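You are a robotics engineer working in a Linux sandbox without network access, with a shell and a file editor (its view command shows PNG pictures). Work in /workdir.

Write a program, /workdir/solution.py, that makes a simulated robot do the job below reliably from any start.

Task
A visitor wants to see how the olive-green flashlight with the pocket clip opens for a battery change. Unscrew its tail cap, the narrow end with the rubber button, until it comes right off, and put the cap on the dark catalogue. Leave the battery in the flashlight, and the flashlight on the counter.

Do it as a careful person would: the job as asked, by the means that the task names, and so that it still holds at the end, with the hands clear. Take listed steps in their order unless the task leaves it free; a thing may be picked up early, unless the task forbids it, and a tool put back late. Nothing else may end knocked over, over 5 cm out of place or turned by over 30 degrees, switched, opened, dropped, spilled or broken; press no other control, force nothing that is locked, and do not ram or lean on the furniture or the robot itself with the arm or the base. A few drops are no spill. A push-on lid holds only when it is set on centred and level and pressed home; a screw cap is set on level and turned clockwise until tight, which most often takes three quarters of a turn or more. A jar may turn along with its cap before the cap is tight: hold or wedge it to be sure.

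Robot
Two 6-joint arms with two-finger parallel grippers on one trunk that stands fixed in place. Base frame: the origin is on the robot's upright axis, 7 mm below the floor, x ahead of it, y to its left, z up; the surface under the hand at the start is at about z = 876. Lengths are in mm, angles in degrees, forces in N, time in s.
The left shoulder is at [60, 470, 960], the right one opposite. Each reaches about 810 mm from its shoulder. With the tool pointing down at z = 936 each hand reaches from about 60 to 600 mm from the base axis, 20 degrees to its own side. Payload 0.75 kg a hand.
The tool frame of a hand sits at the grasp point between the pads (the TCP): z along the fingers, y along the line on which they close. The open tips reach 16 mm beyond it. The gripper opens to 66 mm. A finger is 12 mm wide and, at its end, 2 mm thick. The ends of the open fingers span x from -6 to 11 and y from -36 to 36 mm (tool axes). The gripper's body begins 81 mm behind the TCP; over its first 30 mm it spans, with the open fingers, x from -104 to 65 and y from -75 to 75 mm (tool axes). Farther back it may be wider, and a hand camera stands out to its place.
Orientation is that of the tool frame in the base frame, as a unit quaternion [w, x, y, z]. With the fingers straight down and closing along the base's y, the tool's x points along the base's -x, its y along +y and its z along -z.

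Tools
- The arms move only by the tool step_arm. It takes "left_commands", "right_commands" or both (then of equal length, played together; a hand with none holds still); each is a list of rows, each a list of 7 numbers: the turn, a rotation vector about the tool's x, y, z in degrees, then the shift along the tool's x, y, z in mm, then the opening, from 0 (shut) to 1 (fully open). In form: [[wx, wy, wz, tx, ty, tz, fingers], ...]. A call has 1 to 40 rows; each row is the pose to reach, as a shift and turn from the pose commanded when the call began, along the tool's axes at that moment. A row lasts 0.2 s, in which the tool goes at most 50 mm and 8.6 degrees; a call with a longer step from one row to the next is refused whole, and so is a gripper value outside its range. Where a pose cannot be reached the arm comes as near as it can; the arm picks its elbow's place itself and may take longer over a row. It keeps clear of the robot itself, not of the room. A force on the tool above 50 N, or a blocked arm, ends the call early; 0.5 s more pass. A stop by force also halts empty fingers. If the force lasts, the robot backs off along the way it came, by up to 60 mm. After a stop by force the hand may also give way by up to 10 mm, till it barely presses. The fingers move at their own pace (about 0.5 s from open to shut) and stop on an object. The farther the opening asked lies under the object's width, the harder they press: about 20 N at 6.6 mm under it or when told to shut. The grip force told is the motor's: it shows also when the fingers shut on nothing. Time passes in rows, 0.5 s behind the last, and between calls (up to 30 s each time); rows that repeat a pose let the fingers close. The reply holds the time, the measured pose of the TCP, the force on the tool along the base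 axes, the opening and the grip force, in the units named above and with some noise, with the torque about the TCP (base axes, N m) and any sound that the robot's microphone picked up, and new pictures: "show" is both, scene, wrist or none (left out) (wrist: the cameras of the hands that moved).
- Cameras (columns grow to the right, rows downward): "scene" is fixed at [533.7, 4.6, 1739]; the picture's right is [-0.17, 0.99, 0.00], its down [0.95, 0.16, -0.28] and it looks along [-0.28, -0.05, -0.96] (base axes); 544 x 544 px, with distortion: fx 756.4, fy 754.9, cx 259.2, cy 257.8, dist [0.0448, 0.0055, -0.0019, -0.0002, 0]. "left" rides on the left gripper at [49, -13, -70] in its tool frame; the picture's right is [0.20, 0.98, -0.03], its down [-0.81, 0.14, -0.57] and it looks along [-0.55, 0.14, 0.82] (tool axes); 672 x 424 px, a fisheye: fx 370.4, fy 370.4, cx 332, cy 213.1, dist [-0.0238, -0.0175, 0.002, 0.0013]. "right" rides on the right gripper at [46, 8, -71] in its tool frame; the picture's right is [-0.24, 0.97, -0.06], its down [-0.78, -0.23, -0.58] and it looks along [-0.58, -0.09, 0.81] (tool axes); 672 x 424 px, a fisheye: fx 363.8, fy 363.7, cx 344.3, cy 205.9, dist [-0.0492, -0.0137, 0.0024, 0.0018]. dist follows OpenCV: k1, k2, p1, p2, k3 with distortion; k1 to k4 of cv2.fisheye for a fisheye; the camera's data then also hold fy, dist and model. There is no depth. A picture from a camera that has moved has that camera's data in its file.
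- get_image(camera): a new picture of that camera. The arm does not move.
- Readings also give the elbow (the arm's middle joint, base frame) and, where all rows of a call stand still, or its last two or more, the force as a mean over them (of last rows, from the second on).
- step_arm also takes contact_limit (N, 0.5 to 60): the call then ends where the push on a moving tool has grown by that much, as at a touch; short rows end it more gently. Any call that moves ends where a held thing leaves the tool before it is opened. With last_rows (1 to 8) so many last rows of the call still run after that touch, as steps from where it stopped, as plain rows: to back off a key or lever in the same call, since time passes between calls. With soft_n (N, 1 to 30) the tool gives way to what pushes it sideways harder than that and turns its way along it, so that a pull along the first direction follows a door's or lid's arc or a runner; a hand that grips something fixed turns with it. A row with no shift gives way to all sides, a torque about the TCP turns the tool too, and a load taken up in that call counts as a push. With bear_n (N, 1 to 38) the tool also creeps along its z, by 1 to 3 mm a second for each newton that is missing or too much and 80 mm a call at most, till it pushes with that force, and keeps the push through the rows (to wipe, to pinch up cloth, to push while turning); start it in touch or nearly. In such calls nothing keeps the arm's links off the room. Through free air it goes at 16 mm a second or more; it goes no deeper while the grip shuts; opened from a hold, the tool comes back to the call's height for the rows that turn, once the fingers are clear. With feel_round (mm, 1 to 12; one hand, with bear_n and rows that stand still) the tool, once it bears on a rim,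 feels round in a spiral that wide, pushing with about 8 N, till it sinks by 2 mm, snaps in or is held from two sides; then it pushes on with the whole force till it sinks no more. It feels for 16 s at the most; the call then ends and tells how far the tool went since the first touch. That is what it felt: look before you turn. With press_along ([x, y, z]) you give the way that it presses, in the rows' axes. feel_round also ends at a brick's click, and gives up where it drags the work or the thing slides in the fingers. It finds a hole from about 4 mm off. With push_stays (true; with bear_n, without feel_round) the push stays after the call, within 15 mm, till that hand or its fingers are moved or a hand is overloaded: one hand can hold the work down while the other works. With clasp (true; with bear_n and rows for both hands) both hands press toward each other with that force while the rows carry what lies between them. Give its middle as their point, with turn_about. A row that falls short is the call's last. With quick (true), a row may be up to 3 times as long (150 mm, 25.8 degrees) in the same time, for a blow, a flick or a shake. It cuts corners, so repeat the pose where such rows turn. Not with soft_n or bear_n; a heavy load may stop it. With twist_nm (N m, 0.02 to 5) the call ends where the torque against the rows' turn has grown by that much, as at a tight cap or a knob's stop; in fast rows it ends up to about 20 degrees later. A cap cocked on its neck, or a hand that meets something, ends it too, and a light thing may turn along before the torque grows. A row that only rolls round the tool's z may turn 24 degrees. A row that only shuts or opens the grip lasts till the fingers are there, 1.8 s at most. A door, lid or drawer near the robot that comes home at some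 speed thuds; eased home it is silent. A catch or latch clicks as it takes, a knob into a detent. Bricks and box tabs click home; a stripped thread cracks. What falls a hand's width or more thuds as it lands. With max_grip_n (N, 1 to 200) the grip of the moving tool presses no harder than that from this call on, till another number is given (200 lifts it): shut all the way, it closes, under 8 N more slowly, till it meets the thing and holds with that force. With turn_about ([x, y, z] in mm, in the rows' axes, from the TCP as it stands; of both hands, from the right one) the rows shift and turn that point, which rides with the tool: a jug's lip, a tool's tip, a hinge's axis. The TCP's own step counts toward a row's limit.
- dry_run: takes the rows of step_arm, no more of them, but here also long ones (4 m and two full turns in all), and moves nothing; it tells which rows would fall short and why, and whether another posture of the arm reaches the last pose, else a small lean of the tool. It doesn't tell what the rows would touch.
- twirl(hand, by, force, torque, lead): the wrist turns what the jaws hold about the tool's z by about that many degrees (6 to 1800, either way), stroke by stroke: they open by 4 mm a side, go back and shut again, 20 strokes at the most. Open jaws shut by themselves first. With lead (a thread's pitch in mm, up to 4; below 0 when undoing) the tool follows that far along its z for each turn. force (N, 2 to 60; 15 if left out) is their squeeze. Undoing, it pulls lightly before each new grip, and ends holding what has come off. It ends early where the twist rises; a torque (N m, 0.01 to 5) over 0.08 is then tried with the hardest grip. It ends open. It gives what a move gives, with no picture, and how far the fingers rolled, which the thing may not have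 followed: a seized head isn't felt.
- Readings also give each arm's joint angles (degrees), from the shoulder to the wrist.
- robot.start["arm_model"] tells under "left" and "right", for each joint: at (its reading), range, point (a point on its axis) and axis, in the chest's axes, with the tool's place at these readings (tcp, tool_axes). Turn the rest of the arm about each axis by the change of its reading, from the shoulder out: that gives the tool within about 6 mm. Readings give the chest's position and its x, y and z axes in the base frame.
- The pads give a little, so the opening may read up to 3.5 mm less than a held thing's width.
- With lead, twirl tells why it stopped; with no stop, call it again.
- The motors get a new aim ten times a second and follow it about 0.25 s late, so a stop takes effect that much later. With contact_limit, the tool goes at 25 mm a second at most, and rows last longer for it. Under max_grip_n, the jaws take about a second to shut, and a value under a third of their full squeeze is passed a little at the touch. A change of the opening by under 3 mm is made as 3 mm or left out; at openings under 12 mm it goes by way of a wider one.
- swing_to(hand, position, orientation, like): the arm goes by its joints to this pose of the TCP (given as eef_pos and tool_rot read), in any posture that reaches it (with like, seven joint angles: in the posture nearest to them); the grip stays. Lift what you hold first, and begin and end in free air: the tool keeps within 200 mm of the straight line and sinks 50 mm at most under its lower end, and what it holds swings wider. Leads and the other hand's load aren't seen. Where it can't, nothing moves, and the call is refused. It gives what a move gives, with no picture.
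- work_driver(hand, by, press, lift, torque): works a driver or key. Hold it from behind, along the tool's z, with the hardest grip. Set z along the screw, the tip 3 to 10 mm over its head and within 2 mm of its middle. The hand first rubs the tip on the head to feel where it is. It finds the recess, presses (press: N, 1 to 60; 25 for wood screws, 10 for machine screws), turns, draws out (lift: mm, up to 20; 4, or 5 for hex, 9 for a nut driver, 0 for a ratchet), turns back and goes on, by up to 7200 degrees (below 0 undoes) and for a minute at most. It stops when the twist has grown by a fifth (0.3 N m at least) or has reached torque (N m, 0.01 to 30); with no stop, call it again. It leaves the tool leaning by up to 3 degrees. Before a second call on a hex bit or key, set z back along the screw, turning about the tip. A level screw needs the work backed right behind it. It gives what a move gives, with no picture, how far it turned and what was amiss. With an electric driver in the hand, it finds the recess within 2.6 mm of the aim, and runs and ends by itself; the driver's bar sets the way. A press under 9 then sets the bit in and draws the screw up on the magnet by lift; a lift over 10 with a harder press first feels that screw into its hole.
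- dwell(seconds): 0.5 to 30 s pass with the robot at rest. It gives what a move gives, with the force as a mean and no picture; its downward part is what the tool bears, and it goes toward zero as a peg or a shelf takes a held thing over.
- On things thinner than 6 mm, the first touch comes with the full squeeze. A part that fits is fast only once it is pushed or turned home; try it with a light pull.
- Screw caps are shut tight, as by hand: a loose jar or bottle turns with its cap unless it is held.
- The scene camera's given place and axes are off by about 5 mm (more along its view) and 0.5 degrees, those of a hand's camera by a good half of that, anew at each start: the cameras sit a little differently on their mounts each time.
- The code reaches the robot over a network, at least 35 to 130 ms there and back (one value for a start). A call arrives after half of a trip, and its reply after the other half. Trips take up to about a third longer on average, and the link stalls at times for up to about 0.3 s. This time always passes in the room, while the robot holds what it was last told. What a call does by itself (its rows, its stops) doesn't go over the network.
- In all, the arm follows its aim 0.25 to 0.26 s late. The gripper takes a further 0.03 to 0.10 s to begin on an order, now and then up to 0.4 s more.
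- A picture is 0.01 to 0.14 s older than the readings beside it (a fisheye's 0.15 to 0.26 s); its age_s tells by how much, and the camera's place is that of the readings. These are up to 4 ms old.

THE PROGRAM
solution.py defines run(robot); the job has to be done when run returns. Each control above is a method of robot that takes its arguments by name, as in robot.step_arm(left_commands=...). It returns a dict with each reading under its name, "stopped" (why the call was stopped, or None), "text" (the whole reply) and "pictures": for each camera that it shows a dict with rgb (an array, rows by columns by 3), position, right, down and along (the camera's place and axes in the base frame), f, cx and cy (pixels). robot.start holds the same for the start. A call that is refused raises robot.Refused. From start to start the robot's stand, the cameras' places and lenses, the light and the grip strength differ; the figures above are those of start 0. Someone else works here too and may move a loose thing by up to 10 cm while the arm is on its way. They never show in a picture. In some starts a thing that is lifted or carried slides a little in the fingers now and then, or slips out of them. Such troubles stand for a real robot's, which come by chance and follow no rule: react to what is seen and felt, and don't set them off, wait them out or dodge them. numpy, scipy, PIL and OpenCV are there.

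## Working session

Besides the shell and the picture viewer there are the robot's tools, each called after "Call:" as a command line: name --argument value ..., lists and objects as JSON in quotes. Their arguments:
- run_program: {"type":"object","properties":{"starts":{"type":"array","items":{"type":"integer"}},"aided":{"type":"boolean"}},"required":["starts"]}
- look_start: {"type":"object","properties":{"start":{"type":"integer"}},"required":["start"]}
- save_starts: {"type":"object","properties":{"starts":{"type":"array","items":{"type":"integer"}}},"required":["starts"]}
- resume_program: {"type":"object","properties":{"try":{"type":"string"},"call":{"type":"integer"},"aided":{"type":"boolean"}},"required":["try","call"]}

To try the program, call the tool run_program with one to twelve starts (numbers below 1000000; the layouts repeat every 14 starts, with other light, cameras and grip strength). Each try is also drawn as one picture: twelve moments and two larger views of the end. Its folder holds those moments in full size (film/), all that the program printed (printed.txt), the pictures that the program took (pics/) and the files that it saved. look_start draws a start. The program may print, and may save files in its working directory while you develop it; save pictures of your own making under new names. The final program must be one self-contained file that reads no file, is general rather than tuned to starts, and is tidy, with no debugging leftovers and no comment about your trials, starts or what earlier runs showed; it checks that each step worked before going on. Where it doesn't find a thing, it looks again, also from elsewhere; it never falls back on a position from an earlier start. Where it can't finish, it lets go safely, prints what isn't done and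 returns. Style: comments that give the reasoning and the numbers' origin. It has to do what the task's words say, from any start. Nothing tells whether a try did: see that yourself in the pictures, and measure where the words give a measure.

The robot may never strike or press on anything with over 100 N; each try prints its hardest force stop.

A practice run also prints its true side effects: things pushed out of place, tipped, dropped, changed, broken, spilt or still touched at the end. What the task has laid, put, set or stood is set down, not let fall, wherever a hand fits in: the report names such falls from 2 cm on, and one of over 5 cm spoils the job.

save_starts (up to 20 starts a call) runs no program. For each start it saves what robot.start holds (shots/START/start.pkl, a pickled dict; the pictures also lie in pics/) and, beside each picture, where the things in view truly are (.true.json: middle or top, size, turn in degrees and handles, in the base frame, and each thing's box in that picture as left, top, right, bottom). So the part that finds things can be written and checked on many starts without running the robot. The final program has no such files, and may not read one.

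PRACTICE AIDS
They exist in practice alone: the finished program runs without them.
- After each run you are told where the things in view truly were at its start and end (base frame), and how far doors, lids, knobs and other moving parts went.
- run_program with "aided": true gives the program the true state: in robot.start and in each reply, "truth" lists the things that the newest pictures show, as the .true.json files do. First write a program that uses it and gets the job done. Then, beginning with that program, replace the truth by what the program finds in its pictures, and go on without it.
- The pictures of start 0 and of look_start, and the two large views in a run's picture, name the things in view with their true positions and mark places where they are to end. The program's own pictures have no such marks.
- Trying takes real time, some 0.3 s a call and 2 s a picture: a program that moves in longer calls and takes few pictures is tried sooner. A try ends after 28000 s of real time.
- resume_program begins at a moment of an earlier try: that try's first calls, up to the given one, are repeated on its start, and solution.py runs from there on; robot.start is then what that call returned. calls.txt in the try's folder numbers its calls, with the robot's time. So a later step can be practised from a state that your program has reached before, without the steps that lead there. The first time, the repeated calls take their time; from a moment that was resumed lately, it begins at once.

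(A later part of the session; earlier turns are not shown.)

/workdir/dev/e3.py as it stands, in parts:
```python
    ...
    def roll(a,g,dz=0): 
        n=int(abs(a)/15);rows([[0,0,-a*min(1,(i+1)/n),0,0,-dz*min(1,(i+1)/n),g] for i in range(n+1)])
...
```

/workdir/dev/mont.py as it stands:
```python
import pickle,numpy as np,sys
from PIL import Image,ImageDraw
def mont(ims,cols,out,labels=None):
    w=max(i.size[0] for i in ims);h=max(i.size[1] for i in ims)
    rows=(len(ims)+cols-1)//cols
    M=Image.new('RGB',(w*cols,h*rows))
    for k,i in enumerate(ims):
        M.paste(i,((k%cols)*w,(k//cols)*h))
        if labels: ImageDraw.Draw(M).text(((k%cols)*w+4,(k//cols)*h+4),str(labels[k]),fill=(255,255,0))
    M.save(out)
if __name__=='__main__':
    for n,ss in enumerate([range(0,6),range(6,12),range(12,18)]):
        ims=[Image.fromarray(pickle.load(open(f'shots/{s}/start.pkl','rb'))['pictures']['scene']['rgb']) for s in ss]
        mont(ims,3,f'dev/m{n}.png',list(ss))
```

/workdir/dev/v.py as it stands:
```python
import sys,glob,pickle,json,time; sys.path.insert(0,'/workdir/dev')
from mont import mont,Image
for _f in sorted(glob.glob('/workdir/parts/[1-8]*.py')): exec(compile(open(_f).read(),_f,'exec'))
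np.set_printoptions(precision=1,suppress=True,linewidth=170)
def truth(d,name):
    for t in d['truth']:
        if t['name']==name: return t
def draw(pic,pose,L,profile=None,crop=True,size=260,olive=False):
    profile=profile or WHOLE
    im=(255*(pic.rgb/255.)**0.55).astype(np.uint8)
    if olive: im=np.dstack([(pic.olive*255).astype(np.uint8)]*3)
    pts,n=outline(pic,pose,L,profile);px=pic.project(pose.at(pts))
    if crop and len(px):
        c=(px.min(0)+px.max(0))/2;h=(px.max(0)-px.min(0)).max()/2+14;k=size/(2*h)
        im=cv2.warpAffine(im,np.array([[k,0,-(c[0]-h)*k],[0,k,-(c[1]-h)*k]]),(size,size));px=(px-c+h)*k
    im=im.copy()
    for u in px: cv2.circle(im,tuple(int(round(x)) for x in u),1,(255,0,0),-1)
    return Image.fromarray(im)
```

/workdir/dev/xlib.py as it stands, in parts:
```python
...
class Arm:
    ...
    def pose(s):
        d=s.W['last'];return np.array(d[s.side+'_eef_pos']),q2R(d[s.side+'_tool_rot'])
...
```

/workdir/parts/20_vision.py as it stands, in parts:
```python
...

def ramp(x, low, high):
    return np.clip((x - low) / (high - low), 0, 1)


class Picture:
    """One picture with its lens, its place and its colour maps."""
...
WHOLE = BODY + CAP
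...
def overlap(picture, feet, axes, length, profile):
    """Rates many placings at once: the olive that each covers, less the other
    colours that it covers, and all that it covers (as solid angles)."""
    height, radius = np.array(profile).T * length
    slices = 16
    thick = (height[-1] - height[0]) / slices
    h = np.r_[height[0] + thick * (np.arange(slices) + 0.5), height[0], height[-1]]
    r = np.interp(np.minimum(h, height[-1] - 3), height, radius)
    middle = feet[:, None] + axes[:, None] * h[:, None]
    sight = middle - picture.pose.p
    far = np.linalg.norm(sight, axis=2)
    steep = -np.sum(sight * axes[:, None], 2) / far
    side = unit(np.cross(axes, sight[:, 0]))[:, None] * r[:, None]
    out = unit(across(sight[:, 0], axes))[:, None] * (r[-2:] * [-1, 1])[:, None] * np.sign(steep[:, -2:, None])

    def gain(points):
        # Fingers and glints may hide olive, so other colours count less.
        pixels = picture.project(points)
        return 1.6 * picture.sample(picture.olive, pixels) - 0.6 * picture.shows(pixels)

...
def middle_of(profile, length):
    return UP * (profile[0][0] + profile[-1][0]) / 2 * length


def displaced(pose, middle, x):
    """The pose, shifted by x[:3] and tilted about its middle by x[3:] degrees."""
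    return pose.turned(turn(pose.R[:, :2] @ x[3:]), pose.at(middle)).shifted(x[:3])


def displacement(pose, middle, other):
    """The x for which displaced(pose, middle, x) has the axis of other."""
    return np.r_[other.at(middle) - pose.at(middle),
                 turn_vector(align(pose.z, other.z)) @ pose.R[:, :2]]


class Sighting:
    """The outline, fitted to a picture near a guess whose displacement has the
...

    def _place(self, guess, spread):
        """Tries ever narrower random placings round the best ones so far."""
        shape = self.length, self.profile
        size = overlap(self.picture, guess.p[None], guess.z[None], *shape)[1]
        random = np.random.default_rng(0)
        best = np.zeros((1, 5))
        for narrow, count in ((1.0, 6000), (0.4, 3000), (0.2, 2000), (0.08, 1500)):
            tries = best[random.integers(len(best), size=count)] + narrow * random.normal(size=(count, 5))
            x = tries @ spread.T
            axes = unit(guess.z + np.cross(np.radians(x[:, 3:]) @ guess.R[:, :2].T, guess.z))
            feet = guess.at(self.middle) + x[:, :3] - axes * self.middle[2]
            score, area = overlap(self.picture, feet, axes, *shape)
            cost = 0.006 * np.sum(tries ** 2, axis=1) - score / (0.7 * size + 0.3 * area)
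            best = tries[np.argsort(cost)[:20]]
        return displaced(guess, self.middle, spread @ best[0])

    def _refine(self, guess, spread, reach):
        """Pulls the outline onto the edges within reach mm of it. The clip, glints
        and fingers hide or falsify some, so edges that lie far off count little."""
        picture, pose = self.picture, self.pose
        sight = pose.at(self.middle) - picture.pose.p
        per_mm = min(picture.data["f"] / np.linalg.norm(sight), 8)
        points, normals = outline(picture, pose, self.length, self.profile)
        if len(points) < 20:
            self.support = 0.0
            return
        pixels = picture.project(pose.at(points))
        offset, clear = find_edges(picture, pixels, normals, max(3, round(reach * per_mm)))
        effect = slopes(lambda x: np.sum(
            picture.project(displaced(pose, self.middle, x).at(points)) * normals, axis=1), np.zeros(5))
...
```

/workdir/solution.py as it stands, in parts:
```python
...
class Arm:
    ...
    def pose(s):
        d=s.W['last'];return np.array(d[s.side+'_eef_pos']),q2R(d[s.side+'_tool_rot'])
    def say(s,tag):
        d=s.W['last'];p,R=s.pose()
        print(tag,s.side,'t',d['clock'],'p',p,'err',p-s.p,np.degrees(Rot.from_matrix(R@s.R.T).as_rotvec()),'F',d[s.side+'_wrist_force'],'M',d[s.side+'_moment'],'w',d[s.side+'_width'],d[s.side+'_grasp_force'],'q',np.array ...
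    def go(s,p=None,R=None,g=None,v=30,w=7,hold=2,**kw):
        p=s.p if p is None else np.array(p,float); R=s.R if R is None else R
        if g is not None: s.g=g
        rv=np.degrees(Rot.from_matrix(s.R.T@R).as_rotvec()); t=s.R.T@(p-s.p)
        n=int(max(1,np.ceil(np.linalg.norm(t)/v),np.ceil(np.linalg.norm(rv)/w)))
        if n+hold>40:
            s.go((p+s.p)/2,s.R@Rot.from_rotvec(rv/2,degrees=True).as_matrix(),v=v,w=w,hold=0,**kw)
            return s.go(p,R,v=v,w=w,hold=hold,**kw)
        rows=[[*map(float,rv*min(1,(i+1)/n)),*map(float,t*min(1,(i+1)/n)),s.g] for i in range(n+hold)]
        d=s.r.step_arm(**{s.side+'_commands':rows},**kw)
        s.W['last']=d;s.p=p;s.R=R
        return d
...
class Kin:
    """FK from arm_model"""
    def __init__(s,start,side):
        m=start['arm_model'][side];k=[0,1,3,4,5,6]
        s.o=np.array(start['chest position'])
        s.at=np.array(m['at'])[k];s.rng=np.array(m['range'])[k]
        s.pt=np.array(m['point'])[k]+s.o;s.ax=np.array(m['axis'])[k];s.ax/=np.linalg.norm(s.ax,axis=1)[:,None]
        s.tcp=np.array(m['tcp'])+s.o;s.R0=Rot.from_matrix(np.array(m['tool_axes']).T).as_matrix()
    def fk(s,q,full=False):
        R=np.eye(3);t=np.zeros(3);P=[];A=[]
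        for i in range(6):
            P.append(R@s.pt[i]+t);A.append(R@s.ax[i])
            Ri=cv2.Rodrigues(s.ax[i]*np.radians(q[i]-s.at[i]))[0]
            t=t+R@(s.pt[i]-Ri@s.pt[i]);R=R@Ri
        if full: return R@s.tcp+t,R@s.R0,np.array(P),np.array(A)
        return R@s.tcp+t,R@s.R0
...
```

```bash
cd /workdir && cat > parts/10_geometry.py <<'E'
import cv2
import numpy as np
from scipy.spatial.transform import Rotation

UP = np.array([0.0, 0.0, 1.0])


class Trouble(Exception):
    """A step did not work; the message says what was seen or felt."""


# ---------------------------------------------------------------- geometry
# Lengths are in mm and angles in degrees. Most functions also take stacks of
# vectors, rotations or poses, so that a search can rate many tries at once.

def dot(a, b):
    return np.sum(a * b, axis=-1)


def norm(v):
    return np.linalg.norm(v, axis=-1)


def column(x):
    return np.asarray(x, float)[..., None]


def unit(v):
    return v / column(norm(v) + 1e-12)


def ramp(x, low, high):
    return np.clip((x - low) / (high - low), 0, 1)


def turn(vector):
    """Rotation matrix of a rotation vector."""
    flat = np.radians(np.reshape(vector, (-1, 3)))
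    return Rotation.from_rotvec(flat).as_matrix().reshape(np.shape(vector) + (3,))


def turn_vector(rot):
    return np.degrees(Rotation.from_matrix(rot).as_rotvec())


def rot_y(angle):
    return turn(column(angle) * [0, 1, 0])


def rot_z(angle):
    return turn(column(angle) * UP)


def angle_between(a, b):
    return np.degrees(np.arctan2(norm(np.cross(a, b)), dot(a, b)))


def align(a, b):
    """The least rotation that takes direction a to direction b."""
    return turn(unit(np.cross(a, b)) * column(angle_between(a, b)))


def across(v, axis):
    """The part of v that is square to the unit vector axis."""
    return v - axis * column(dot(v, axis))


def bearing(v):
    return np.degrees(np.arctan2(v[..., 1], v[..., 0]))


def slopes(function, x, step=0.01):
    """Jacobian by differences."""
    value = function(x)
    return np.array([function(x + step * e) - value for e in np.eye(len(x))]).T / step


def cheapest(cost, guess, spread, counts, narrowing=0.6):
    """Random search: each round scatters tries, ever closer, round the best so far."""
    random = np.random.default_rng(0)
    best = np.atleast_2d(np.array(guess, float))
    for k, count in enumerate(counts):
        scatter = random.normal(size=(count, best.shape[1])) * spread * narrowing ** k
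        tries = np.r_[best, best[random.integers(len(best), size=count)] + scatter]
        best = tries[np.argsort(cost(tries))[:12]]
    return best[0]


class Pose:
    """A frame: place p and axes R (columns)."""

    def __init__(self, p=(0, 0, 0), R=np.eye(3)):
        self.p, self.R = np.array(p, float), np.array(R, float)

    def __matmul__(self, other):
        return Pose(self.p + (self.R @ column(other.p))[..., 0], self.R @ other.R)

    def inverse(self):
        return Pose(R=self.R.swapaxes(-1, -2)) @ Pose(-self.p)

    def at(self, points):
        """Where a point, or a list of points, of this frame lies."""
        if np.ndim(points) == 1:
            return self.p + self.R @ points
        return self.p[..., None, :] + points @ self.R.swapaxes(-1, -2)

    def shifted(self, by):
        return Pose(self.p + by, self.R)

    def backed(self, by):
        return self.shifted(-by * self.z)

    def rolled(self, angle):
        return Pose(self.p, self.R @ rot_z(angle))

    def turned(self, rot, about):
        return Pose(about, rot) @ self.shifted(-about)

    def toward(self, other, share):
        """The poses at these shares of the straight way to other."""
        return Pose(self.p + column(share) * (other.p - self.p),
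                    self.R @ turn(column(share) * turn_vector(self.R.T @ other.R)))

    @property
    def z(self):
        return self.R[..., 2]


E
python3 - <<'E'
s=open('/workdir/parts/20_vision.py').read()
old=s[s.index("    def _place(self"):s.index("    def _refine(")]
new='''    def _place(self, guess, spread):
        """The placing that covers the most olive, and is not too unlikely."""
        shape = self.length, self.profile
        size = overlap(self.picture, guess.p[None], guess.z[None], *shape)[1]

        def cost(tries):
            poses = displaced(guess, self.middle, tries @ spread.T)
            score, area = overlap(self.picture, poses.p, poses.z, *shape)
            return 0.006 * dot(tries, tries) - score / (0.7 * size + 0.3 * area)

        best = cheapest(cost, np.zeros(5), 1.0, (5000, 2500, 1500, 1000), narrowing=0.43)
        return displaced(guess, self.middle, spread @ best)

'''
s=s.replace(old,new)
s=s.replace("    return pose.turned(turn(pose.R[:, :2] @ x[3:]), pose.at(middle)).shifted(x[:3])","    return pose.turned(turn(x[..., 3:] @ pose.R[:, :2].T), pose.at(middle)).shifted(x[..., :3])")
s=s.replace('''def ramp(x, low, high):
    return np.clip((x - low) / (high - low), 0, 1)


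''','')
s=s.replace("np.linalg.norm(sight, axis=2)","norm(sight)").replace("np.linalg.norm(sight)","norm(sight)").replace("-np.sum(sight * axes[:, None], 2) / far","-dot(sight, axes[:, None]) / far")
open('/workdir/parts/20_vision.py','w').write(s)
E
cat > dev/t_fit.py <<'E'
exec(open('/workdir/dev/v.py').read())
ims=[];lab=[]
for run in sys.argv[1:]:
    for tag,d,*_ in pickle.load(open(f'runs/{run}/log.pkl','rb')):
        b=truth(d,'slim clip flashlight')
        if not b or b['tilt']>5: continue
        L=b['size'][2]/0.824
        for cam,c in d['pictures'].items():
            t=time.time();pic=Picture(c)
            g=Pose([*b['centre'][:2],b['foot_top_z'][0]])
            s=Sighting(pic,g,np.diag([15,15,15,4,4.])**2,L,WHOLE)
            print(run,tag,cam,f'{s.support:.2f} {s.cover:.2f}',displacement(g,s.middle,s.pose),np.sqrt(np.diag(s.doubt)),f'{time.time()-t:.2f}')
            ims.append(draw(pic,s.pose,L,size=200));lab.append(f'{tag} {s.support:.2f}')
mont(ims,8,'dev/m0.png',lab)
E
python3 dev/t_fit.py 009_start8 009_start13
```

```text
009_start8 v right 0.87 0.83 [ -8.5 -19.3   8.8  -0.7  -2.7] [4.9 0.6 3.5 0.5 1.6] 0.11
009_start8 v right 0.87 0.80 [ -5.4 -19.9   6.6  -0.9  -2.2] [3.7 0.6 3.7 0.5 0.9] 0.09
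009_start8 v right 0.84 0.85 [ -8.8 -17.9   1.3  -1.9  -1.4] [4.1 1.1 3.7 0.6 1.3] 0.08
009_start8 v right 0.77 0.81 [-10.5 -12.4   0.5  -1.9  -0.2] [1.9 0.7 2.5 0.5 0.7] 0.09
009_start8 v right 0.75 0.78 [ -9.6 -12.7   2.9  -1.6  -0.4] [2.2 2.3 2.9 0.8 0.8] 0.09
009_start8 v right 0.76 0.76 [-12.1  -9.9   2.8  -1.2  -0.5] [1.9 3.9 3.5 1.3 0.8] 0.09
009_start8 v right 0.76 0.72 [-14.2  -9.1  -0.1  -0.5  -0.4] [2.3 5.2 3.2 1.9 1. ] 0.08
009_start8 v right 0.79 0.75 [-12.7  -9.9   0.6  -0.5  -0.5] [2.  5.2 3.2 1.9 0.9] 0.09
009_start8 v right 0.75 0.78 [-12.   -7.6  -0.1  -0.5   0. ] [1.6 3.7 3.6 1.3 0.7] 0.09
009_start8 v right 0.84 0.79 [-9.4 -1.8 -0.2 -0.9 -0.2] [0.6 3.1 3.6 0.9 0.5] 0.09
009_start8 v right 0.90 0.84 [-4.2  3.6  0.3 -1.2 -0.3] [1.6 2.6 2.9 0.9 0.7] 0.09
009_start8 v right 0.78 0.83 [-2.6  3.9 -0.7 -1.  -0.3] [1.9 1.9 3.1 0.7 0.7] 0.09
009_start8 v right 0.85 0.85 [ 1.7  4.5 -1.5 -1.  -1. ] [2.4 1.9 3.  0.8 0.9] 0.09
009_start8 v right 0.80 0.80 [ 3.7  3.6 -0.9 -0.9 -0.8] [2.2 1.4 3.2 0.6 0.7] 0.09
009_start8 v right 0.88 0.87 [ 6.7  1.3 -0.7 -1.1 -0.6] [2.1 0.7 2.5 0.5 0.7] 0.09
009_start8 v right 0.84 0.87 [ 8.8 -2.6  0.3 -0.7 -0.1] [1.9 1.  2.8 0.6 0.7] 0.09
009_start13 v right 0.88 0.91 [  1.6  -4.2 -14.   -2.    2. ] [2.1 5.2 5.1 1.7 0.8] 0.10
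009_start13 v right 0.82 0.88 [  4.8  -6.5 -12.1  -2.6   0.9] [0.9 4.  3.8 1.5 0.6] 0.09
009_start13 v right 0.84 0.87 [  3.4  -9.5 -13.2  -1.1   0.3] [0.5 4.8 3.6 2.  0.6] 0.09
009_start13 v right 0.81 0.85 [  6.8 -13.7 -10.1  -2.3  -0. ] [0.8 4.4 4.9 1.2 0.6] 0.09
009_start13 v right 0.80 0.82 [  7.8 -10.8  -4.3  -2.3  -1. ] [1.3 2.6 3.8 0.9 0.6] 0.09
009_start13 v right 0.80 0.83 [  6.2  -6.6 -15.8  -4.5   0.5] [3.3 4.4 3.8 1.9 1.4] 0.09
009_start13 v right 0.78 0.73 [ 11.3 -10.9  -9.9  -3.7  -0.7] [3.2 3.5 4.8 1.3 1.1] 0.09
009_start13 v right 0.79 0.84 [  7.9 -10.  -12.6  -4.4   0.1] [2.4 3.4 4.2 1.3 0.9] 0.09
009_start13 v right 0.74 0.77 [  5.4  -9.5 -15.7  -4.1   0.2] [3.6 4.3 4.2 1.8 1.4] 0.09
009_start13 v right 0.83 0.82 [  8.9  -8.9 -12.3  -2.7  -1.2] [3.9 4.  4.2 1.5 1.4] 0.09
009_start13 v right 0.74 0.82 [  8.3 -12.1 -11.5  -4.2  -0.2] [2.4 2.5 4.2 0.9 0.8] 0.09
009_start13 v right 0.77 0.82 [  9.2 -13.9  -8.4  -3.8  -0.6] [2.9 2.1 4.4 0.8 0.9] 0.09
009_start13 v right 0.70 0.77 [  6.6 -12.1  -6.2  -3.8  -0.5] [2.6 1.4 3.4 0.6 0.8] 0.09
009_start13 v right 0.77 0.76 [  6.7 -11.5  -3.7  -3.5  -1.1] [3.1 1.3 3.2 0.7 1.2] 0.09
009_start13 v right 0.85 0.88 [  0.9  -7.2 -12.   -3.4   0.6] [4.2 1.1 4.2 0.7 1.5] 0.10
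009_start13 v right 0.82 0.90 [  4.6  -9.7 -10.4  -3.2   0.4] [4.4 0.7 4.6 0.6 1.2] 0.10
```

```bash
cd /workdir && cat > parts/30_arm.py <<'E'
# ---------------------------------------------------------------- the arms

# Link lengths, taken from the joints' places in robot.start["arm_model"].
UPPER_ARM, FOREARM, HAND = np.array([59.55, 0.0, 300.0]), 300.0, 199.7
FULL_OPENING = 66.0
# Waist, shoulder, elbow, forearm roll, wrist pitch, tool roll. Narrower than
# the true ranges, to keep off the mast, the straight elbow and the straight wrist.
LOWEST = np.array([-150, -60, 21, -168, 12, -170])
HIGHEST = np.array([85, 66, 135, 168, 123, 170])
# Friction leaves each joint behind its command: reading less command after a
# move down (first row) and up. These are first values; each move renews them.
USUAL_LAG = np.array([[0.15, 1.25, 0.6, 0.15, 0.45, 0.15],
                      [-0.15, -0.65, -0.35, -0.15, -0.1, -0.15]])


class Arm:
    """Kinematics and motion of one arm. Joints and poses are the true ones as
    far as known: the readings plus the offset that the pictures have shown."""

    def __init__(self, robot, side):
        self.robot, self.side = robot, side
        self.sign = 1 if side == "right" else -1
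        self.shoulder = np.add(robot.start["arm_model"][side]["point"][1], robot.start["chest position"])
        self.offset = np.zeros(6)
        self.travel = 0.0                   # degrees of posture change since the last picture
        self.opening = 1.0
        self._read(robot.start)
        self._forget_aim()
        self.mount = self.tool.inverse() @ Picture(robot.start["pictures"][side]).pose

    def links(self, q):
        """The elbow's place and the tool's pose at the joints q."""
        upper = rot_z(self.sign * q[..., 0]) @ rot_y(q[..., 1])
        fore = upper @ rot_y(q[..., 2])
        hand = fore @ rot_z(self.sign * q[..., 3]) @ rot_y(q[..., 4]) @ rot_z(self.sign * q[..., 5])
        elbow = self.shoulder + upper @ UPPER_ARM
        return elbow, Pose(elbow + FOREARM * fore[..., 2] + HAND * hand[..., 2], hand)

    def tool_at(self, q):
        return self.links(q)[1]

    def joints_for(self, tool):
        """Elbow up, wrist bent down. Beyond reach the elbow's angle goes on
        falling, so that such a pose shows as outside the limits."""
        wrist = tool.backed(HAND).p - self.shoulder
        upper, crook = norm(UPPER_ARM), angle_between(UPPER_ARM, UP)
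        cosine = (dot(wrist, wrist) - upper ** 2 - FOREARM ** 2) / (2 * upper * FOREARM)
        bend = np.arccos(np.clip(cosine, -1, 1))
        rise = np.degrees(np.arctan2(FOREARM * np.sin(bend), upper + FOREARM * np.cos(bend)))
        shoulder, elbow = angle_between(wrist, UP) - rise - crook, np.degrees(bend) + crook
        rest = (rot_z(bearing(wrist)) @ rot_y(shoulder + elbow)).swapaxes(-1, -2) @ tool.R
        return np.stack(np.broadcast_arrays(
            self.sign * bearing(wrist), shoulder, elbow - 100 * np.maximum(cosine - 1, 0),
            self.sign * bearing(rest[..., 2]), angle_between(rest[..., 2], UP),
            self.sign * bearing(rest[..., 2, :] * [-1, 1, 1])), -1)

    def leeway(self, q):
        """How far each joint is inside its limits."""
        q = q - self.offset
        room = np.minimum(q - LOWEST, HIGHEST - q)
        # Rolled half round, the bracket on the hand's back would meet the forearm.
        room[..., 4] = np.minimum(room[..., 4], HIGHEST[4] - 23 * ramp(np.abs(q[..., 5]), 90, 135) - q[..., 4])
        return room

    @property
    def joints(self):
        return self.reading + self.offset

    @property
    def tool(self):
        return self.tool_at(self.joints)

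    def _read(self, reply):
        # The tool's pose is told with more digits than the joints' angles.
        rot = Rotation.from_quat(np.roll(reply[self.side + "_tool_rot"], -1)).as_matrix()
        self.reading = self.joints_for(Pose(reply[self.side + "_eef_pos"], rot))
        self.width = reply[self.side + "_width"]
        self.force = np.array(reply.get(self.side + "_mean force", reply[self.side + "_wrist_force"]))

    def _forget_aim(self):
        """Rows count from the commanded pose, which isn't told and which a stop changes."""
        self.lag = USUAL_LAG.copy()
        self.aim = self.reading - self.lag.mean(0)

    def _play(self, aims):
        for first in range(0, len(aims), 40):
            part = aims[first:first + 40]
            steps = self.tool_at(self.aim).inverse() @ self.tool_at(part)
            rows = np.c_[turn_vector(steps.R), steps.p, np.full(len(part), self.opening)]
            reply = self.robot.step_arm(**{self.side + "_commands": rows.tolist()})
            self.travel += np.abs(part[-1] - self.aim)[:5].max()
            self.aim = part[-1]
            self._read(reply)
            if reply["stopped"] or np.abs(self.reading - self.aim).max() > 8:
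                self._forget_aim()
                raise Trouble(f"the {self.side} arm stopped ({reply['stopped'] or 'short of its aim'})")

    def follow(self, path, speed, learn=True):
        """Moves along a list of close-set joint postures, by speed mm a row."""
        path = np.r_[[self.joints], path]
        # Each joint is commanded ahead by its lag, so that all of them take up
        # their slack first and the tool stays on its line.
        lag, way, turned_at = self.reading - self.aim, np.zeros(6), path[0]
        aims = [self.aim]
        for before, q in zip(path, path[1:]):
            moves = (np.abs(q - turned_at) > 0.04) | ((q - turned_at) * way > 0)
            way = np.where(moves, np.sign(q - turned_at), way)
            turned_at = np.where(moves, q, turned_at)
            lag = np.select([way < 0, way > 0], self.lag, lag)
            aims += [before - self.offset - lag, q - self.offset - lag]
        aims = np.array(aims)
        tools = self.tool_at(aims)
        turns = norm(turn_vector(tools.R[:-1].swapaxes(1, 2) @ tools.R[1:]))
        # A row may turn 8.6 degrees; a running mean eases the start and the end.
        rows = np.max([norm(np.diff(tools.p, axis=0)) / speed, turns / 8,
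                       np.abs(np.diff(aims, axis=0)).max(1) / 10], axis=0)
        clock = np.r_[0, np.cumsum(rows + 1e-9)]
        even = np.r_[0, np.linspace(0, clock[-1], int(clock[-1]) + 2), clock[-1], clock[-1]]
        times = np.convolve(even, np.ones(3) / 3, "valid")
        self._play(np.array([np.interp(times, clock, joint) for joint in aims.T]).T)
        if learn:
            slid = np.abs(self.joints - path[0]) > 0.1
            found = self.reading - self.aim
            # A joint that stuck shows only that its lag is larger than was thought.
            found = np.where(slid | ((found - lag) * way < 0), found, lag)
            self.lag = np.where([way < 0, way > 0], found, self.lag)

    def settle(self, q, within=0.8):
        """Corrects by the readings till the tool is within so many mm."""
        goal = self.tool_at(q)
        for _ in range(4):
            miss = self.tool.inverse() @ goal
            if norm(miss.p) < within and norm(turn_vector(miss.R)) < within:
                break
            self.follow([q], 15)

    def slide(self, goal, speed=10, learn=True):
        """Moves the tool straight to goal."""
        path = self.joints_for(self.tool.toward(goal, np.linspace(0, 1, 25)[1:]))
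        if self.leeway(path).min() < min(-1, self.leeway(self.joints).min()) \
                or np.abs(np.diff(path, axis=0)).max() > 30:
            raise Trouble(f"the {self.side} hand can't reach that far")
        self.follow(path, speed, learn)
        return path[-1]

    def reach(self, goal, speed=10, within=0.8):
        self.settle(self.slide(goal, speed), within)

    def fingers(self, width):
        """Opens to width mm; 0 shuts with the full grip."""
        self.opening = float(min(width / FULL_OPENING, 1))
        self.rest()

    def rest(self):
        """Holds still for a moment and takes new readings."""
        self._play(np.tile(self.aim, (3, 1)))


E
cat > parts/40_estimate.py <<'E'
# ---------------------------------------------------------------- what is known

class Thing:
    """A round part. Its pose is kept in the frame of the hand that holds it,
    or in the base frame while no hand does."""

    def __init__(self, name, profile, slot):
        self.name, self.profile, self.slot = name, profile, slot
        self.holder, self.local = None, None

    @property
    def pose(self):
        return self.holder.tool @ self.local if self.holder else self.local


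class Estimate:
    """Kalman filter over all that the hands' cameras can tell: how far each
    joint's reading and each camera's mount are off, the flashlight's length and
    the poses of its two parts. The readings alone miss by up to 25 mm."""

    LENGTH = 24

    def __init__(self, robot, arms):
        self.robot = robot
        self.slots = {arm: np.arange(12) + 12 * k for k, arm in enumerate(arms)}
        self.body = Thing("flashlight", WHOLE, np.arange(25, 30))
        self.cap = Thing("cap", CAP, np.arange(30, 35))
        # Joint offsets that add up to the 2 to 6 degrees that the robot's data
        # name, the mount's 3 mm and 0.3 degrees, and a pocket light of 14 cm.
        arm = [1, 1, 1, 3, 1.5, 3] + [3] * 3 + [0.35] * 3
        self.P = np.diag(np.square(arm * 2 + [10] + [1] * 10)).astype(float)
        self.x = np.zeros(len(self.P))
        self.x[self.LENGTH] = 140

    @property
    def length(self):
        return self.x[self.LENGTH]

    def middle(self, thing):
        return middle_of(thing.profile, self.length)

    def _tool(self, arm, x):
        return arm.tool_at(arm.reading + x[self.slots[arm][:6]]) if arm else Pose()

    def _camera(self, arm, x):
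        shift, tilt = x[self.slots[arm][6:]].reshape(2, 3)
        return self._tool(arm, x) @ arm.mount @ Pose(shift, turn(tilt))

    def _pose(self, thing, x):
        return self._tool(thing.holder, x) @ displaced(thing.local, self.middle(thing), x[thing.slot])

    def _update(self, miss, noise, gate=np.inf):
        """Takes in that miss(x) should be zero, unless that is too unlikely."""
        effect, value = slopes(miss, self.x), miss(self.x)
        weight = np.linalg.inv(effect @ self.P @ effect.T + noise)
        if value @ weight @ value > gate:
            return False
        gain = self.P @ effect.T @ weight
        self.x = self.x - gain @ value
        self.P = self.P - gain @ effect @ self.P
        self.P = (self.P + self.P.T) / 2
        for arm, slot in self.slots.items():
            arm.offset = self.x[slot[:6]]
        for thing in (self.body, self.cap):
            if thing.local:
                thing.local = displaced(thing.local, self.middle(thing), self.x[thing.slot])
            self.x[thing.slot] = 0
        return True

    def _age(self):
        """The links sag with the posture, so the offsets drift as an arm moves."""
        for arm, slot in self.slots.items():
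            self.P[slot[:6], slot[:6]] += 0.2 ** 2 * arm.travel / 60
            arm.travel = 0.0

    def loosen(self, thing, shift, tilt):
        self.P[thing.slot, thing.slot] += np.square(np.r_[np.ones(3) * shift, tilt, tilt])

    def place(self, thing, pose, shift, tilt):
        """Starts afresh with the thing lying free near pose."""
        thing.holder, thing.local = None, pose
        self.P[thing.slot, :] = self.P[:, thing.slot] = 0
        self.loosen(thing, shift, tilt)

    def hand_over(self, thing, holder):
        """From now on the thing moves with holder, or with None stays where it is."""
        self._age()
        local = self._tool(holder, self.x).inverse() @ thing.pose
        change = np.eye(len(self.x))
        change[thing.slot] = slopes(lambda x: displacement(
            local, self.middle(thing), self._tool(holder, x).inverse() @ self._pose(thing, x)), self.x)
        self.P = change @ self.P @ change.T
        thing.holder, thing.local = holder, local

    def gripped(self, arm, thing):
        """Shut pads bring the axis midway between them, and parallel to them."""
        height = dot(arm.tool.p - thing.pose.p, thing.pose.z)

        def miss(x):
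            held = self._tool(arm, x).inverse() @ self._pose(thing, x)
            return np.array([held.at(UP * height)[1], np.degrees(held.z[1])])

        self._update(miss, np.diag([0.8, 1.0]) ** 2, gate=16)

    def picture(self, arm):
        """A new picture of this hand's camera, with its true place as far as known."""
        self._age()
        picture = Picture(self.robot.get_image(camera=arm.side)["pictures"][arm.side])
        arm.mount = arm.tool_at(arm.reading).inverse() @ picture.pose
        picture.pose = self._camera(arm, self.x)
        return picture

    def see(self, arm, thing, picture):
        """Finds the thing near where it is thought to be, and learns from that."""
        length, middle = self.length, self.middle(thing)

        def miss(x, seen):
            # A longer flashlight farther off would give the same picture.
            view = self._camera(arm, x).inverse() @ self._pose(thing, x)
            view = view.shifted(view.at(middle) * (length / x[self.LENGTH] - 1))
            return displacement(seen, middle, picture.pose @ view)

        effect = slopes(lambda x: miss(x, thing.pose), self.x)
        sighting = Sighting(picture, thing.pose, effect @ self.P @ effect.T + np.eye(5), length, thing.profile)
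        # True fits have 60 to 90 % of their outline on edges, less behind fingers.
        return sighting.support > 0.42 and sighting.cover > 0.45 \
            and self._update(lambda x: miss(x, sighting.pose), sighting.doubt, gate=25)

    def look(self, arm, thing):
        """Looks for the thing in a new picture, in case of need as if it had slid."""
        picture = self.picture(arm)
        for shift, tilt in ((0, 0), (4, 4), (12, 12)):
            before = self.P.copy()
            self.loosen(thing, shift, tilt)
            if self.see(arm, thing, picture):
                return True
            self.P = before
        return False


E
cat > dev/e7.py <<'E'
import pickle
def run(robot):
    arms=[Arm(robot,s) for s in('left','right')]
    log=[]
    np.set_printoptions(precision=2,suppress=True,linewidth=160)
    def go(a,q):
        q=np.array(q,float);a.follow(np.linspace(a.joints,q,30)[1:],35)
        print(a.side,q,a.joints-q,file=out)
    out=open('dbg.txt','w')
    def snap(tag,cam):
        log.append((tag,robot.get_image(camera=cam),None))
    for a in arms:
        go(a,[a.joints[0],-20,45,0,95,0])
        go(a,[50,-20,45,0,95,168])
    for a in arms:
        for az in(50,5,-40,-85):
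            go(a,[az,-20,45,0,95,168]);snap(f'{az}',a.side)
        go(a,[0,-20,45,0,95,168])
    snap('scene','scene')
    pickle.dump(log,open('log.pkl','wb'));out.close()
E
cat parts/[1-4]*.py dev/e7.py > solution.py; python3 -c "import solution"
```

```text
(no output)
```

Call:
run_program --starts '[21,33]' --aided true

```text
start 21: the program ran to its end; ended at 41 s after 23 calls; force stops 0; side effects: none; picture: runs/011_start21/film.png
truly, at the start (base frame, mm): slim clip flashlight middle [520.0, 31.0, 914.0], turned 13.0 degrees; finch flashlight tail switch middle [520.0, 31.0, 993.0], slid to -0.0 (shut 0.0, open 2.0); tail cap middle [520.0, 31.0, 980.0], turned 13.0 degrees; finch flashlight pocket clip middle [523.0, 18.0, 941.0], turned to -0.0 degrees (shut 0.0, open 6.0); bound catalogue middle [483.0, -140.0, 865.0], turned -88.0 degrees; lid middle [662.0, 50.0, 1056.0], turned 71.0 degrees; water bottle middle [662.0, 50.0, 960.0], turned 71.0 degrees
truly, at the end (base frame, mm): slim clip flashlight middle [520.0, 31.0, 914.0], turned 13.0 degrees
truly, parts that move: finch flashlight tail switch slides from 0 (shut) to 2 (open) mm: -0 at the start, -0 to -0 on the way, -0 at the end; finch flashlight pocket clip turns from 0 (shut) to 6 (open) degrees: -0 at the start, -0 to -0 on the way, -0 at the end

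start 33: the program ran to its end; ended at 42 s after 23 calls; force stops 0; side effects: none; picture: runs/011_start33/film.png
truly, at the start (base frame, mm): slim clip flashlight middle [553.0, 4.0, 920.0], turned 13.0 degrees; finch flashlight tail switch middle [553.0, 4.0, 999.0], slid to -0.0 (shut 0.0, open 2.0); tail cap middle [553.0, 4.0, 986.0], turned 13.0 degrees; finch flashlight pocket clip middle [556.0, -8.0, 947.0], turned to -0.0 degrees (shut 0.0, open 6.0); bound catalogue middle [542.0, -167.0, 871.0], turned -84.0 degrees; lid middle [686.0, 10.0, 1062.0], turned 62.0 degrees
truly, at the end (base frame, mm): slim clip flashlight middle [553.0, 4.0, 920.0], turned 13.0 degrees
truly, parts that move: finch flashlight tail switch slides from 0 (shut) to 2 (open) mm: -0 at the start, -0 to -0 on the way, -0 at the end; finch flashlight pocket clip turns from 0 (shut) to 6 (open) degrees: -0 at the start, -0 to -0 on the way, -0 at the end
```

Call:
save_starts --starts '[20,22,25,28,29,30,31,32,34,35,36,37,38,39,40,41,47,61,75,89]'

```text
shots/20: start.pkl, pics/000_scene.true.json, pics/000_right.true.json, pics/000_left.true.json
shots/22: start.pkl, pics/000_scene.true.json, pics/000_right.true.json, pics/000_left.true.json
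shots/25: start.pkl, pics/000_scene.true.json, pics/000_right.true.json, pics/000_left.true.json
shots/28: start.pkl, pics/000_scene.true.json, pics/000_right.true.json, pics/000_left.true.json
shots/29: start.pkl, pics/000_scene.true.json, pics/000_right.true.json, pics/000_left.true.json
shots/30: start.pkl, pics/000_scene.true.json, pics/000_right.true.json, pics/000_left.true.json
shots/31: start.pkl, pics/000_scene.true.json, pics/000_right.true.json, pics/000_left.true.json
shots/32: start.pkl, pics/000_scene.true.json, pics/000_right.true.json, pics/000_left.true.json
shots/34: start.pkl, pics/000_scene.true.json, pics/000_right.true.json, pics/000_left.true.json
shots/35: start.pkl, pics/000_scene.true.json, pics/000_right.true.json, pics/000_left.true.json
shots/36: start.pkl, pics/000_scene.true.json, pics/000_right.true.json, pics/000_left.true.json
shots/37: start.pkl, pics/000_scene.true.json, pics/000_right.true.json, pics/000_left.true.json
shots/38: start.pkl, pics/000_scene.true.json, pics/000_right.true.json, pics/000_left.true.json
shots/39: start.pkl, pics/000_scene.true.json, pics/000_right.true.json, pics/000_left.true.json
shots/40: start.pkl, pics/000_scene.true.json, pics/000_right.true.json, pics/000_left.true.json
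shots/41: start.pkl, pics/000_scene.true.json, pics/000_right.true.json, pics/000_left.true.json
shots/47: start.pkl, pics/000_scene.true.json, pics/000_right.true.json, pics/000_left.true.json
shots/61: start.pkl, pics/000_scene.true.json, pics/000_right.true.json, pics/000_left.true.json
shots/75: start.pkl, pics/000_scene.true.json, pics/000_right.true.json, pics/000_left.true.json
shots/89: start.pkl, pics/000_scene.true.json, pics/000_right.true.json, pics/000_left.true.json
```

Call:
save_starts --starts '[1000,1001,1002,1003,1004,1005,1006,1007,1008,1009,1010,1011,1012,1013,50000,50001,50002,50003,50004,50005]'

```text
shots/1000: start.pkl, pics/000_scene.true.json, pics/000_right.true.json, pics/000_left.true.json
shots/1001: start.pkl, pics/000_scene.true.json, pics/000_right.true.json, pics/000_left.true.json
shots/1002: start.pkl, pics/000_scene.true.json, pics/000_right.true.json, pics/000_left.true.json
shots/1003: start.pkl, pics/000_scene.true.json, pics/000_right.true.json, pics/000_left.true.json
shots/1004: start.pkl, pics/000_scene.true.json, pics/000_right.true.json, pics/000_left.true.json
shots/1005: start.pkl, pics/000_scene.true.json, pics/000_right.true.json, pics/000_left.true.json
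shots/1006: start.pkl, pics/000_scene.true.json, pics/000_right.true.json, pics/000_left.true.json
shots/1007: start.pkl, pics/000_scene.true.json, pics/000_right.true.json, pics/000_left.true.json
shots/1008: start.pkl, pics/000_scene.true.json, pics/000_right.true.json, pics/000_left.true.json
shots/1009: start.pkl, pics/000_scene.true.json, pics/000_right.true.json, pics/000_left.true.json
shots/1010: start.pkl, pics/000_scene.true.json, pics/000_right.true.json, pics/000_left.true.json
shots/1011: start.pkl, pics/000_scene.true.json, pics/000_right.true.json, pics/000_left.true.json
shots/1012: start.pkl, pics/000_scene.true.json, pics/000_right.true.json, pics/000_left.true.json
shots/1013: start.pkl, pics/000_scene.true.json, pics/000_right.true.json, pics/000_left.true.json
shots/50000: start.pkl, pics/000_scene.true.json, pics/000_right.true.json, pics/000_left.true.json
shots/50001: start.pkl, pics/000_scene.true.json, pics/000_right.true.json, pics/000_left.true.json
shots/50002: start.pkl, pics/000_scene.true.json, pics/000_right.true.json, pics/000_left.true.json
shots/50003: start.pkl, pics/000_scene.true.json, pics/000_right.true.json, pics/000_left.true.json
shots/50004: start.pkl, pics/000_scene.true.json, pics/000_right.true.json, pics/000_left.true.json
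shots/50005: start.pkl, pics/000_scene.true.json, pics/000_right.true.json, pics/000_left.true.json
```

```bash
cd /workdir && python3 - <<'E'
import json,glob,pickle,numpy as np,os
for s in sorted([int(x) for x in os.listdir('shots')],key=lambda s:(s%14,s)):
    seen={}
    for f in glob.glob(f'shots/{s}/pics/*.true.json'):
        d=json.load(open(f))
        for t in (d if isinstance(d,list) else d.get('things',d)):
            seen[(t['name'],tuple(t.get('centre',[])))]=t
    print(s%14,s,'; '.join(f"{n[:5]} {[int(x) for x in c]}".replace(', ',',') for (n,c),t in seen.items() if n in('slim clip flashlight','bound catalogue','water bottle','tumbler','mug')))
E
cat runs/011_start21/dbg.txt
```

```text
0 0 slim  [490,-44,929]; bound [437,-221,880]; water [502,-461,975]; water [638,-369,975]
0 14 slim  [490,-43,929]; bound [437,-221,880]; water [502,-461,975]; water [638,-368,975]
0 28 slim  [490,-44,929]; bound [437,-221,880]; water [502,-461,975]; water [638,-369,975]
0 1008 slim  [490,-44,929]; bound [437,-221,880]
1 1 slim  [578,30,921]; bound [536,-143,871]; water [586,-335,967]
1 15 slim  [578,30,921]; bound [536,-143,871]; water [586,-335,967]
1 29 slim  [578,30,921]; bound [536,-143,871]; water [586,-335,967]
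1 1009 slim  [578,30,921]; bound [536,-143,871]; water [586,-335,967]
2 2 slim  [118,836,1024]; water [-37,815,1075]; bound [286,776,969]
2 16 slim  [118,836,1024]; water [-37,815,1075]; bound [286,776,969]
2 30 slim  [118,836,1024]; water [-37,815,1075]; bound [286,776,969]
2 1010 slim  [118,836,1024]; water [-37,815,1075]; bound [286,776,969]
3 3 slim  [598,116,1050]; water [620,293,1102]
3 17 slim  [598,116,1050]; water [620,293,1102]; bound [530,-80,993]
3 31 slim  [598,116,1050]; water [620,293,1102]; bound [530,-80,993]
3 1011 slim  [598,116,1050]; water [620,293,1102]; bound [530,-80,993]
4 4 slim  [421,761,1055]
4 18 slim  [421,761,1055]
4 32 slim  [421,761,1055]; bound [537,605,998]
4 1012 slim  [421,761,1055]
5 5 slim  [147,-842,1050]; water [277,-779,1102]; water [267,-645,1102]; bound [-49,-829,994]; tumbl [-292,-789,1037]
5 19 slim  [147,-842,1050]; water [277,-779,1102]; water [267,-645,1102]; bound [-49,-829,994]; tumbl [-292,-789,1037]
5 47 slim  [147,-842,1050]; water [277,-779,1102]; water [267,-645,1102]; bound [-49,-829,994]; tumbl [-292,-789,1037]
5 61 slim  [147,-842,1050]; water [277,-779,1102]; water [267,-645,1102]; bound [-49,-829,994]; tumbl [-292,-789,1037]
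5 75 slim  [553,4,920]; bound [542,-167,871]
5 89 slim  [147,-842,1050]; water [277,-779,1102]; water [267,-645,1102]; bound [-49,-829,994]; tumbl [-292,-789,1037]
5 1013 slim  [147,-842,1050]; water [277,-779,1102]; water [267,-645,1102]; bound [-49,-829,994]; tumbl [-292,-789,1037]
6 6 slim  [530,505,1056]; mug [372,682,1046]; water [531,712,1108]
6 20 slim  [530,505,1056]; bound [495,321,1000]; mug [372,682,1046]
6 34 slim  [530,505,1056]; bound [495,321,1000]; mug [372,682,1046]
6 1000 slim  [530,505,1056]; bound [495,321,1000]; mug [372,682,1046]
6 50000 slim  [530,505,1056]; bound [495,321,1000]; mug [372,682,1046]
7 7 slim  [520,30,914]; bound [483,-140,865]; water [662,49,960]
7 35 slim  [520,31,914]; bound [483,-140,865]; water [662,50,960]
7 1001 slim  [520,30,914]; bound [483,-140,865]; water [662,49,960]
7 50001 slim  [520,31,914]; bound [483,-140,865]; water [662,50,960]
8 8 slim  [155,-844,1045]; bound [-43,-813,989]; tumbl [234,-666,1032]
8 22 slim  [155,-844,1045]; bound [-43,-812,989]; tumbl [234,-666,1032]
8 36 slim  [155,-844,1045]; bound [-43,-813,989]; tumbl [234,-666,1032]
8 1002 slim  [155,-844,1045]; bound [-43,-813,989]; tumbl [234,-666,1032]
8 50002 slim  [155,-844,1045]; bound [-43,-812,989]; tumbl [234,-666,1032]
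9 9 slim  [542,-502,1056]; tumbl [621,-396,1043]
9 37 slim  [542,-502,1056]; tumbl [622,-395,1043]
9 1003 slim  [542,-502,1056]; tumbl [621,-396,1043]; bound [480,-672,1000]
9 50003 slim  [542,-502,1056]; bound [480,-672,1000]
10 10 slim  [498,46,925]; bound [469,-130,876]; water [654,127,970]
10 38 slim  [498,46,925]; bound [469,-130,876]; water [654,127,970]
10 1004 slim  [498,46,925]; bound [469,-130,876]; water [654,127,970]
10 50004 slim  [498,47,925]; bound [469,-130,876]; water [654,127,970]
11 11 slim  [565,4,954]; bound [524,-159,903]; water [571,-384,1000]
11 25 slim  [565,4,954]; bound [524,-159,903]; water [571,-384,1000]
11 39 slim  [565,4,954]; bound [524,-159,903]; water [571,-384,1000]
11 1005 slim  [565,4,954]; bound [524,-159,903]; water [571,-384,1000]
11 50005 slim  [565,4,954]; bound [524,-159,903]; water [571,-384,1000]
12 12 slim  [547,-66,953]; bound [481,-227,902]; water [508,-493,1000]
12 40 slim  [547,-66,953]; bound [481,-227,902]; water [508,-493,1000]; water [685,-68,1000]
12 1006 slim  [547,-66,953]; bound [481,-227,902]; water [508,-493,1000]; water [685,-68,1000]
13 13 slim  [544,-71,933]; bound [495,-227,884]
13 41 slim  [544,-71,933]; bound [495,-227,884]
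13 1007 slim  [544,-71,933]; bound [495,-227,884]
left [ 49.86 -20.    45.     0.    95.     0.  ] [ 0.21 -0.64 -0.37 -0.1   0.17  0.08]
left [ 50. -20.  45.   0.  95. 168.] [-0.1   0.37 -0.02  0.03  0.03 -0.14]
right [ 60.22 -20.    45.     0.    95.     0.  ] [ 0.54 -0.86 -1.13 -0.89  0.17  0.15]
right [ 50. -20.  45.   0.  95. 168.] [-0.92  0.18  0.38  0.98 -0.36 -0.52]
left [ 50. -20.  45.   0.  95. 168.] [ 0.86 -0.   -0.33 -0.89  0.18  0.54]
left [  5. -20.  45.   0.  95. 168.] [-3.61 -1.02  0.79  3.75 -0.45 -1.59]
left [-40. -20.  45.   0.  95. 168.] [ 0.67  0.55 -0.49  3.05  0.48 -1.24]
left [-85. -20.  45.   0.  95. 168.] [ 0.66  0.82 -0.98 -0.75  0.23  0.26]
left [  0. -20.  45.   0.  95. 168.] [-4.37 -0.93  0.67 -0.35 -0.47  0.09]
right [ 50. -20.  45.   0.  95. 168.] [-1.38 -0.13  0.48  2.19  0.29  0.14]
right [  5. -20.  45.   0.  95. 168.] [-2.95  0.73 -0.95  2.16  0.76 -1.46]
right [-40. -20.  45.   0.  95. 168.] [-1.19  0.3   0.17  1.3  -0.79 -1.16]
right [-85. -20.  45.   0.  95. 168.] [ 1.19  0.33  1.42 -1.3  -0.22  0.21]
right [  0. -20.  45.   0.  95. 168.] [-4.35 -0.82  0.25  4.26  0.39 -0.63]
```

```bash
cd /workdir && cat > dev/show.py <<'E'
import sys; sys.path.insert(0,'dev')
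from mont import *
L=pickle.load(open(sys.argv[1]+'/log.pkl','rb'))
sel=[int(x) for x in sys.argv[2:]] or range(len(L))
ims=[];lab=[]
for i in sel:
    tag,d=L[i][:2]
    for cam,c in d['pictures'].items():
        im=Image.fromarray((255*(c['rgb']/255.)**0.7).astype(np.uint8));im.thumbnail((560,354))
        ims.append(im);lab.append(f'{i} {cam} {tag}')
mont(ims,3 if len(ims)>4 else 2,'dev/m0.png',lab)
E
python3 dev/show.py runs/011_start21
```

```text
(no output)
```

View /workdir/dev/m0.png

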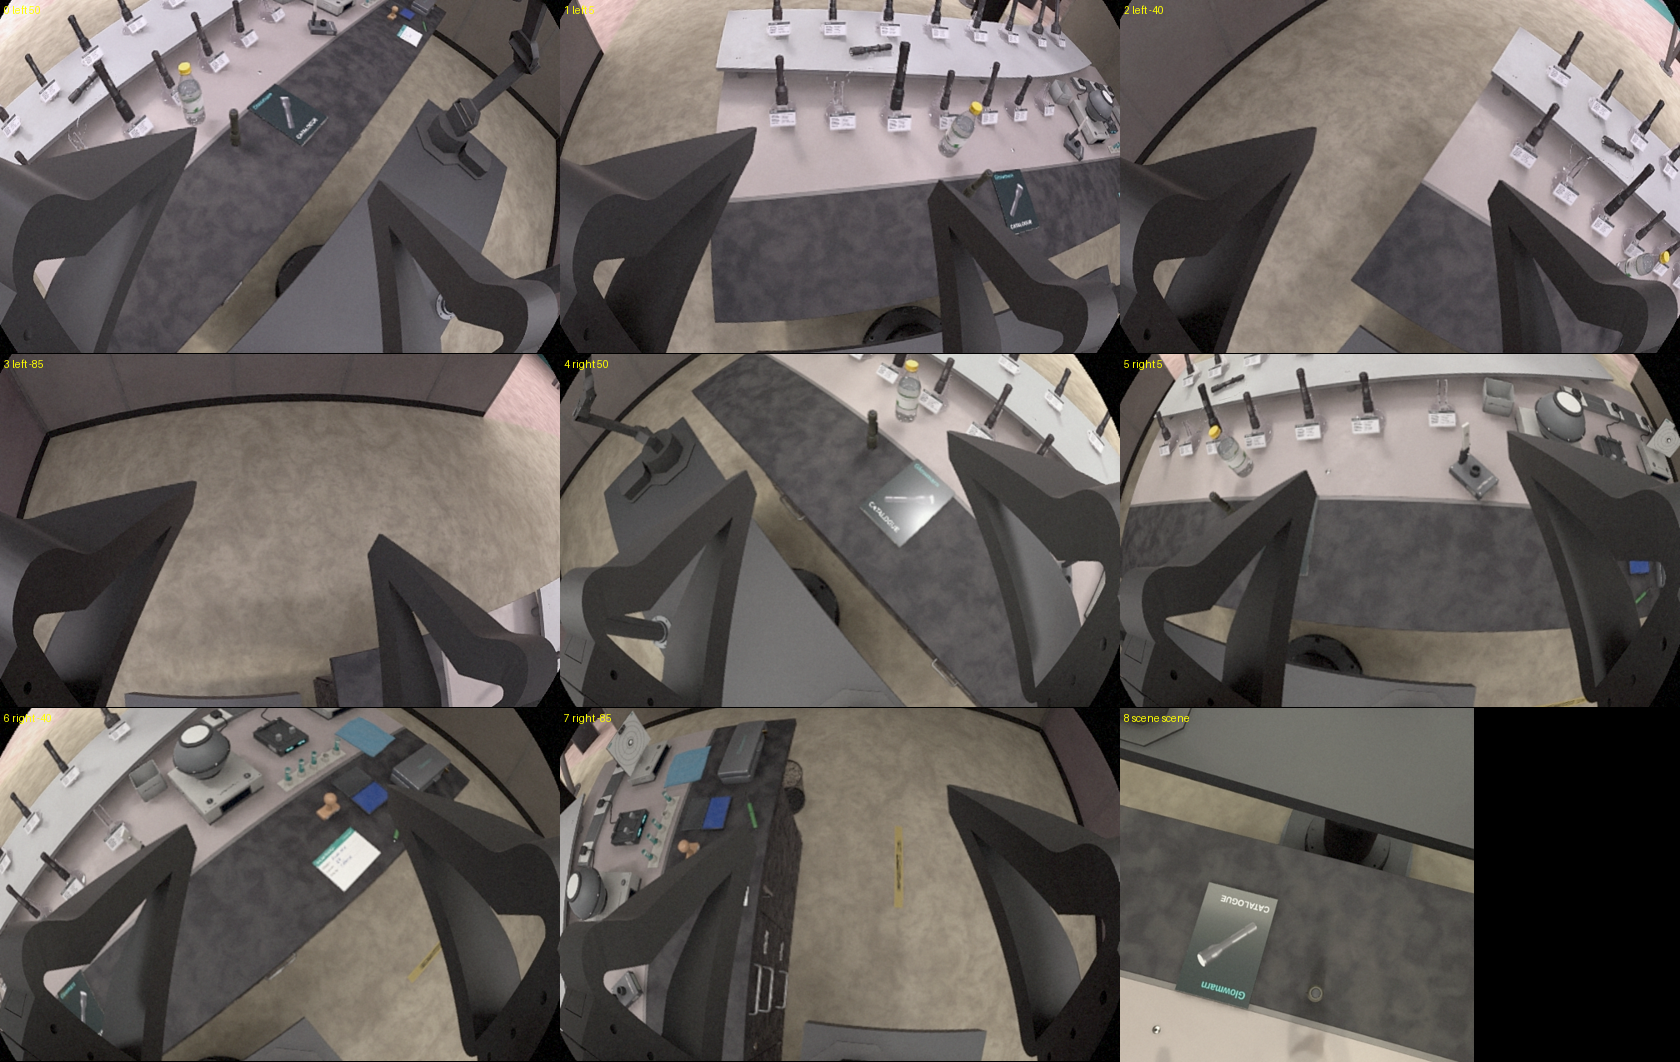

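```bash
cd /workdir && cat > dev/e7.py <<'E'
import pickle
def run(robot):
    arms=[Arm(robot,s) for s in('left','right')]
    log=[]
    np.set_printoptions(precision=2,suppress=True,linewidth=160)
    def go(a,q):
        q=np.array(q,float);a.follow(np.linspace(a.joints,q,30)[1:],35)
        print(a.side,q,'err',a.joints-q,'lag',a.reading-a.aim,file=out)
    out=open('dbg.txt','w')
    def snap(tag,cam):
        log.append((tag,robot.get_image(camera=cam),None))
    arms[0].aim=arms[0].reading.copy()
    a=arms[1];t=a.tool;qq=list(map(float,a.joints));qq.insert(2,0.)
    a._read(robot.swing_to(hand='right',position=t.p.tolist(),orientation=np.roll(Rotation.from_matrix(t.R).as_quat(),1).tolist(),like=qq))
    a.aim=a.joints_for(t);print('swing',a.reading-a.aim,file=out)
    for a in arms:
        go(a,[a.joints[0],-15,50,0,90,0])
        go(a,[50,-15,50,0,90,168])
    for a in arms:
        for az in(50,5,-40,-85):
            go(a,[az,-15,50,0,90,168]);snap(f'{az}',a.side)
        go(a,[0,-15,50,0,90,168])
    snap('scene','scene')
    pickle.dump(log,open('log.pkl','wb'));out.close()
E
cat parts/[1-4]*.py dev/e7.py > solution.py; python3 -c "import solution"
```

```text
(no output)
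```

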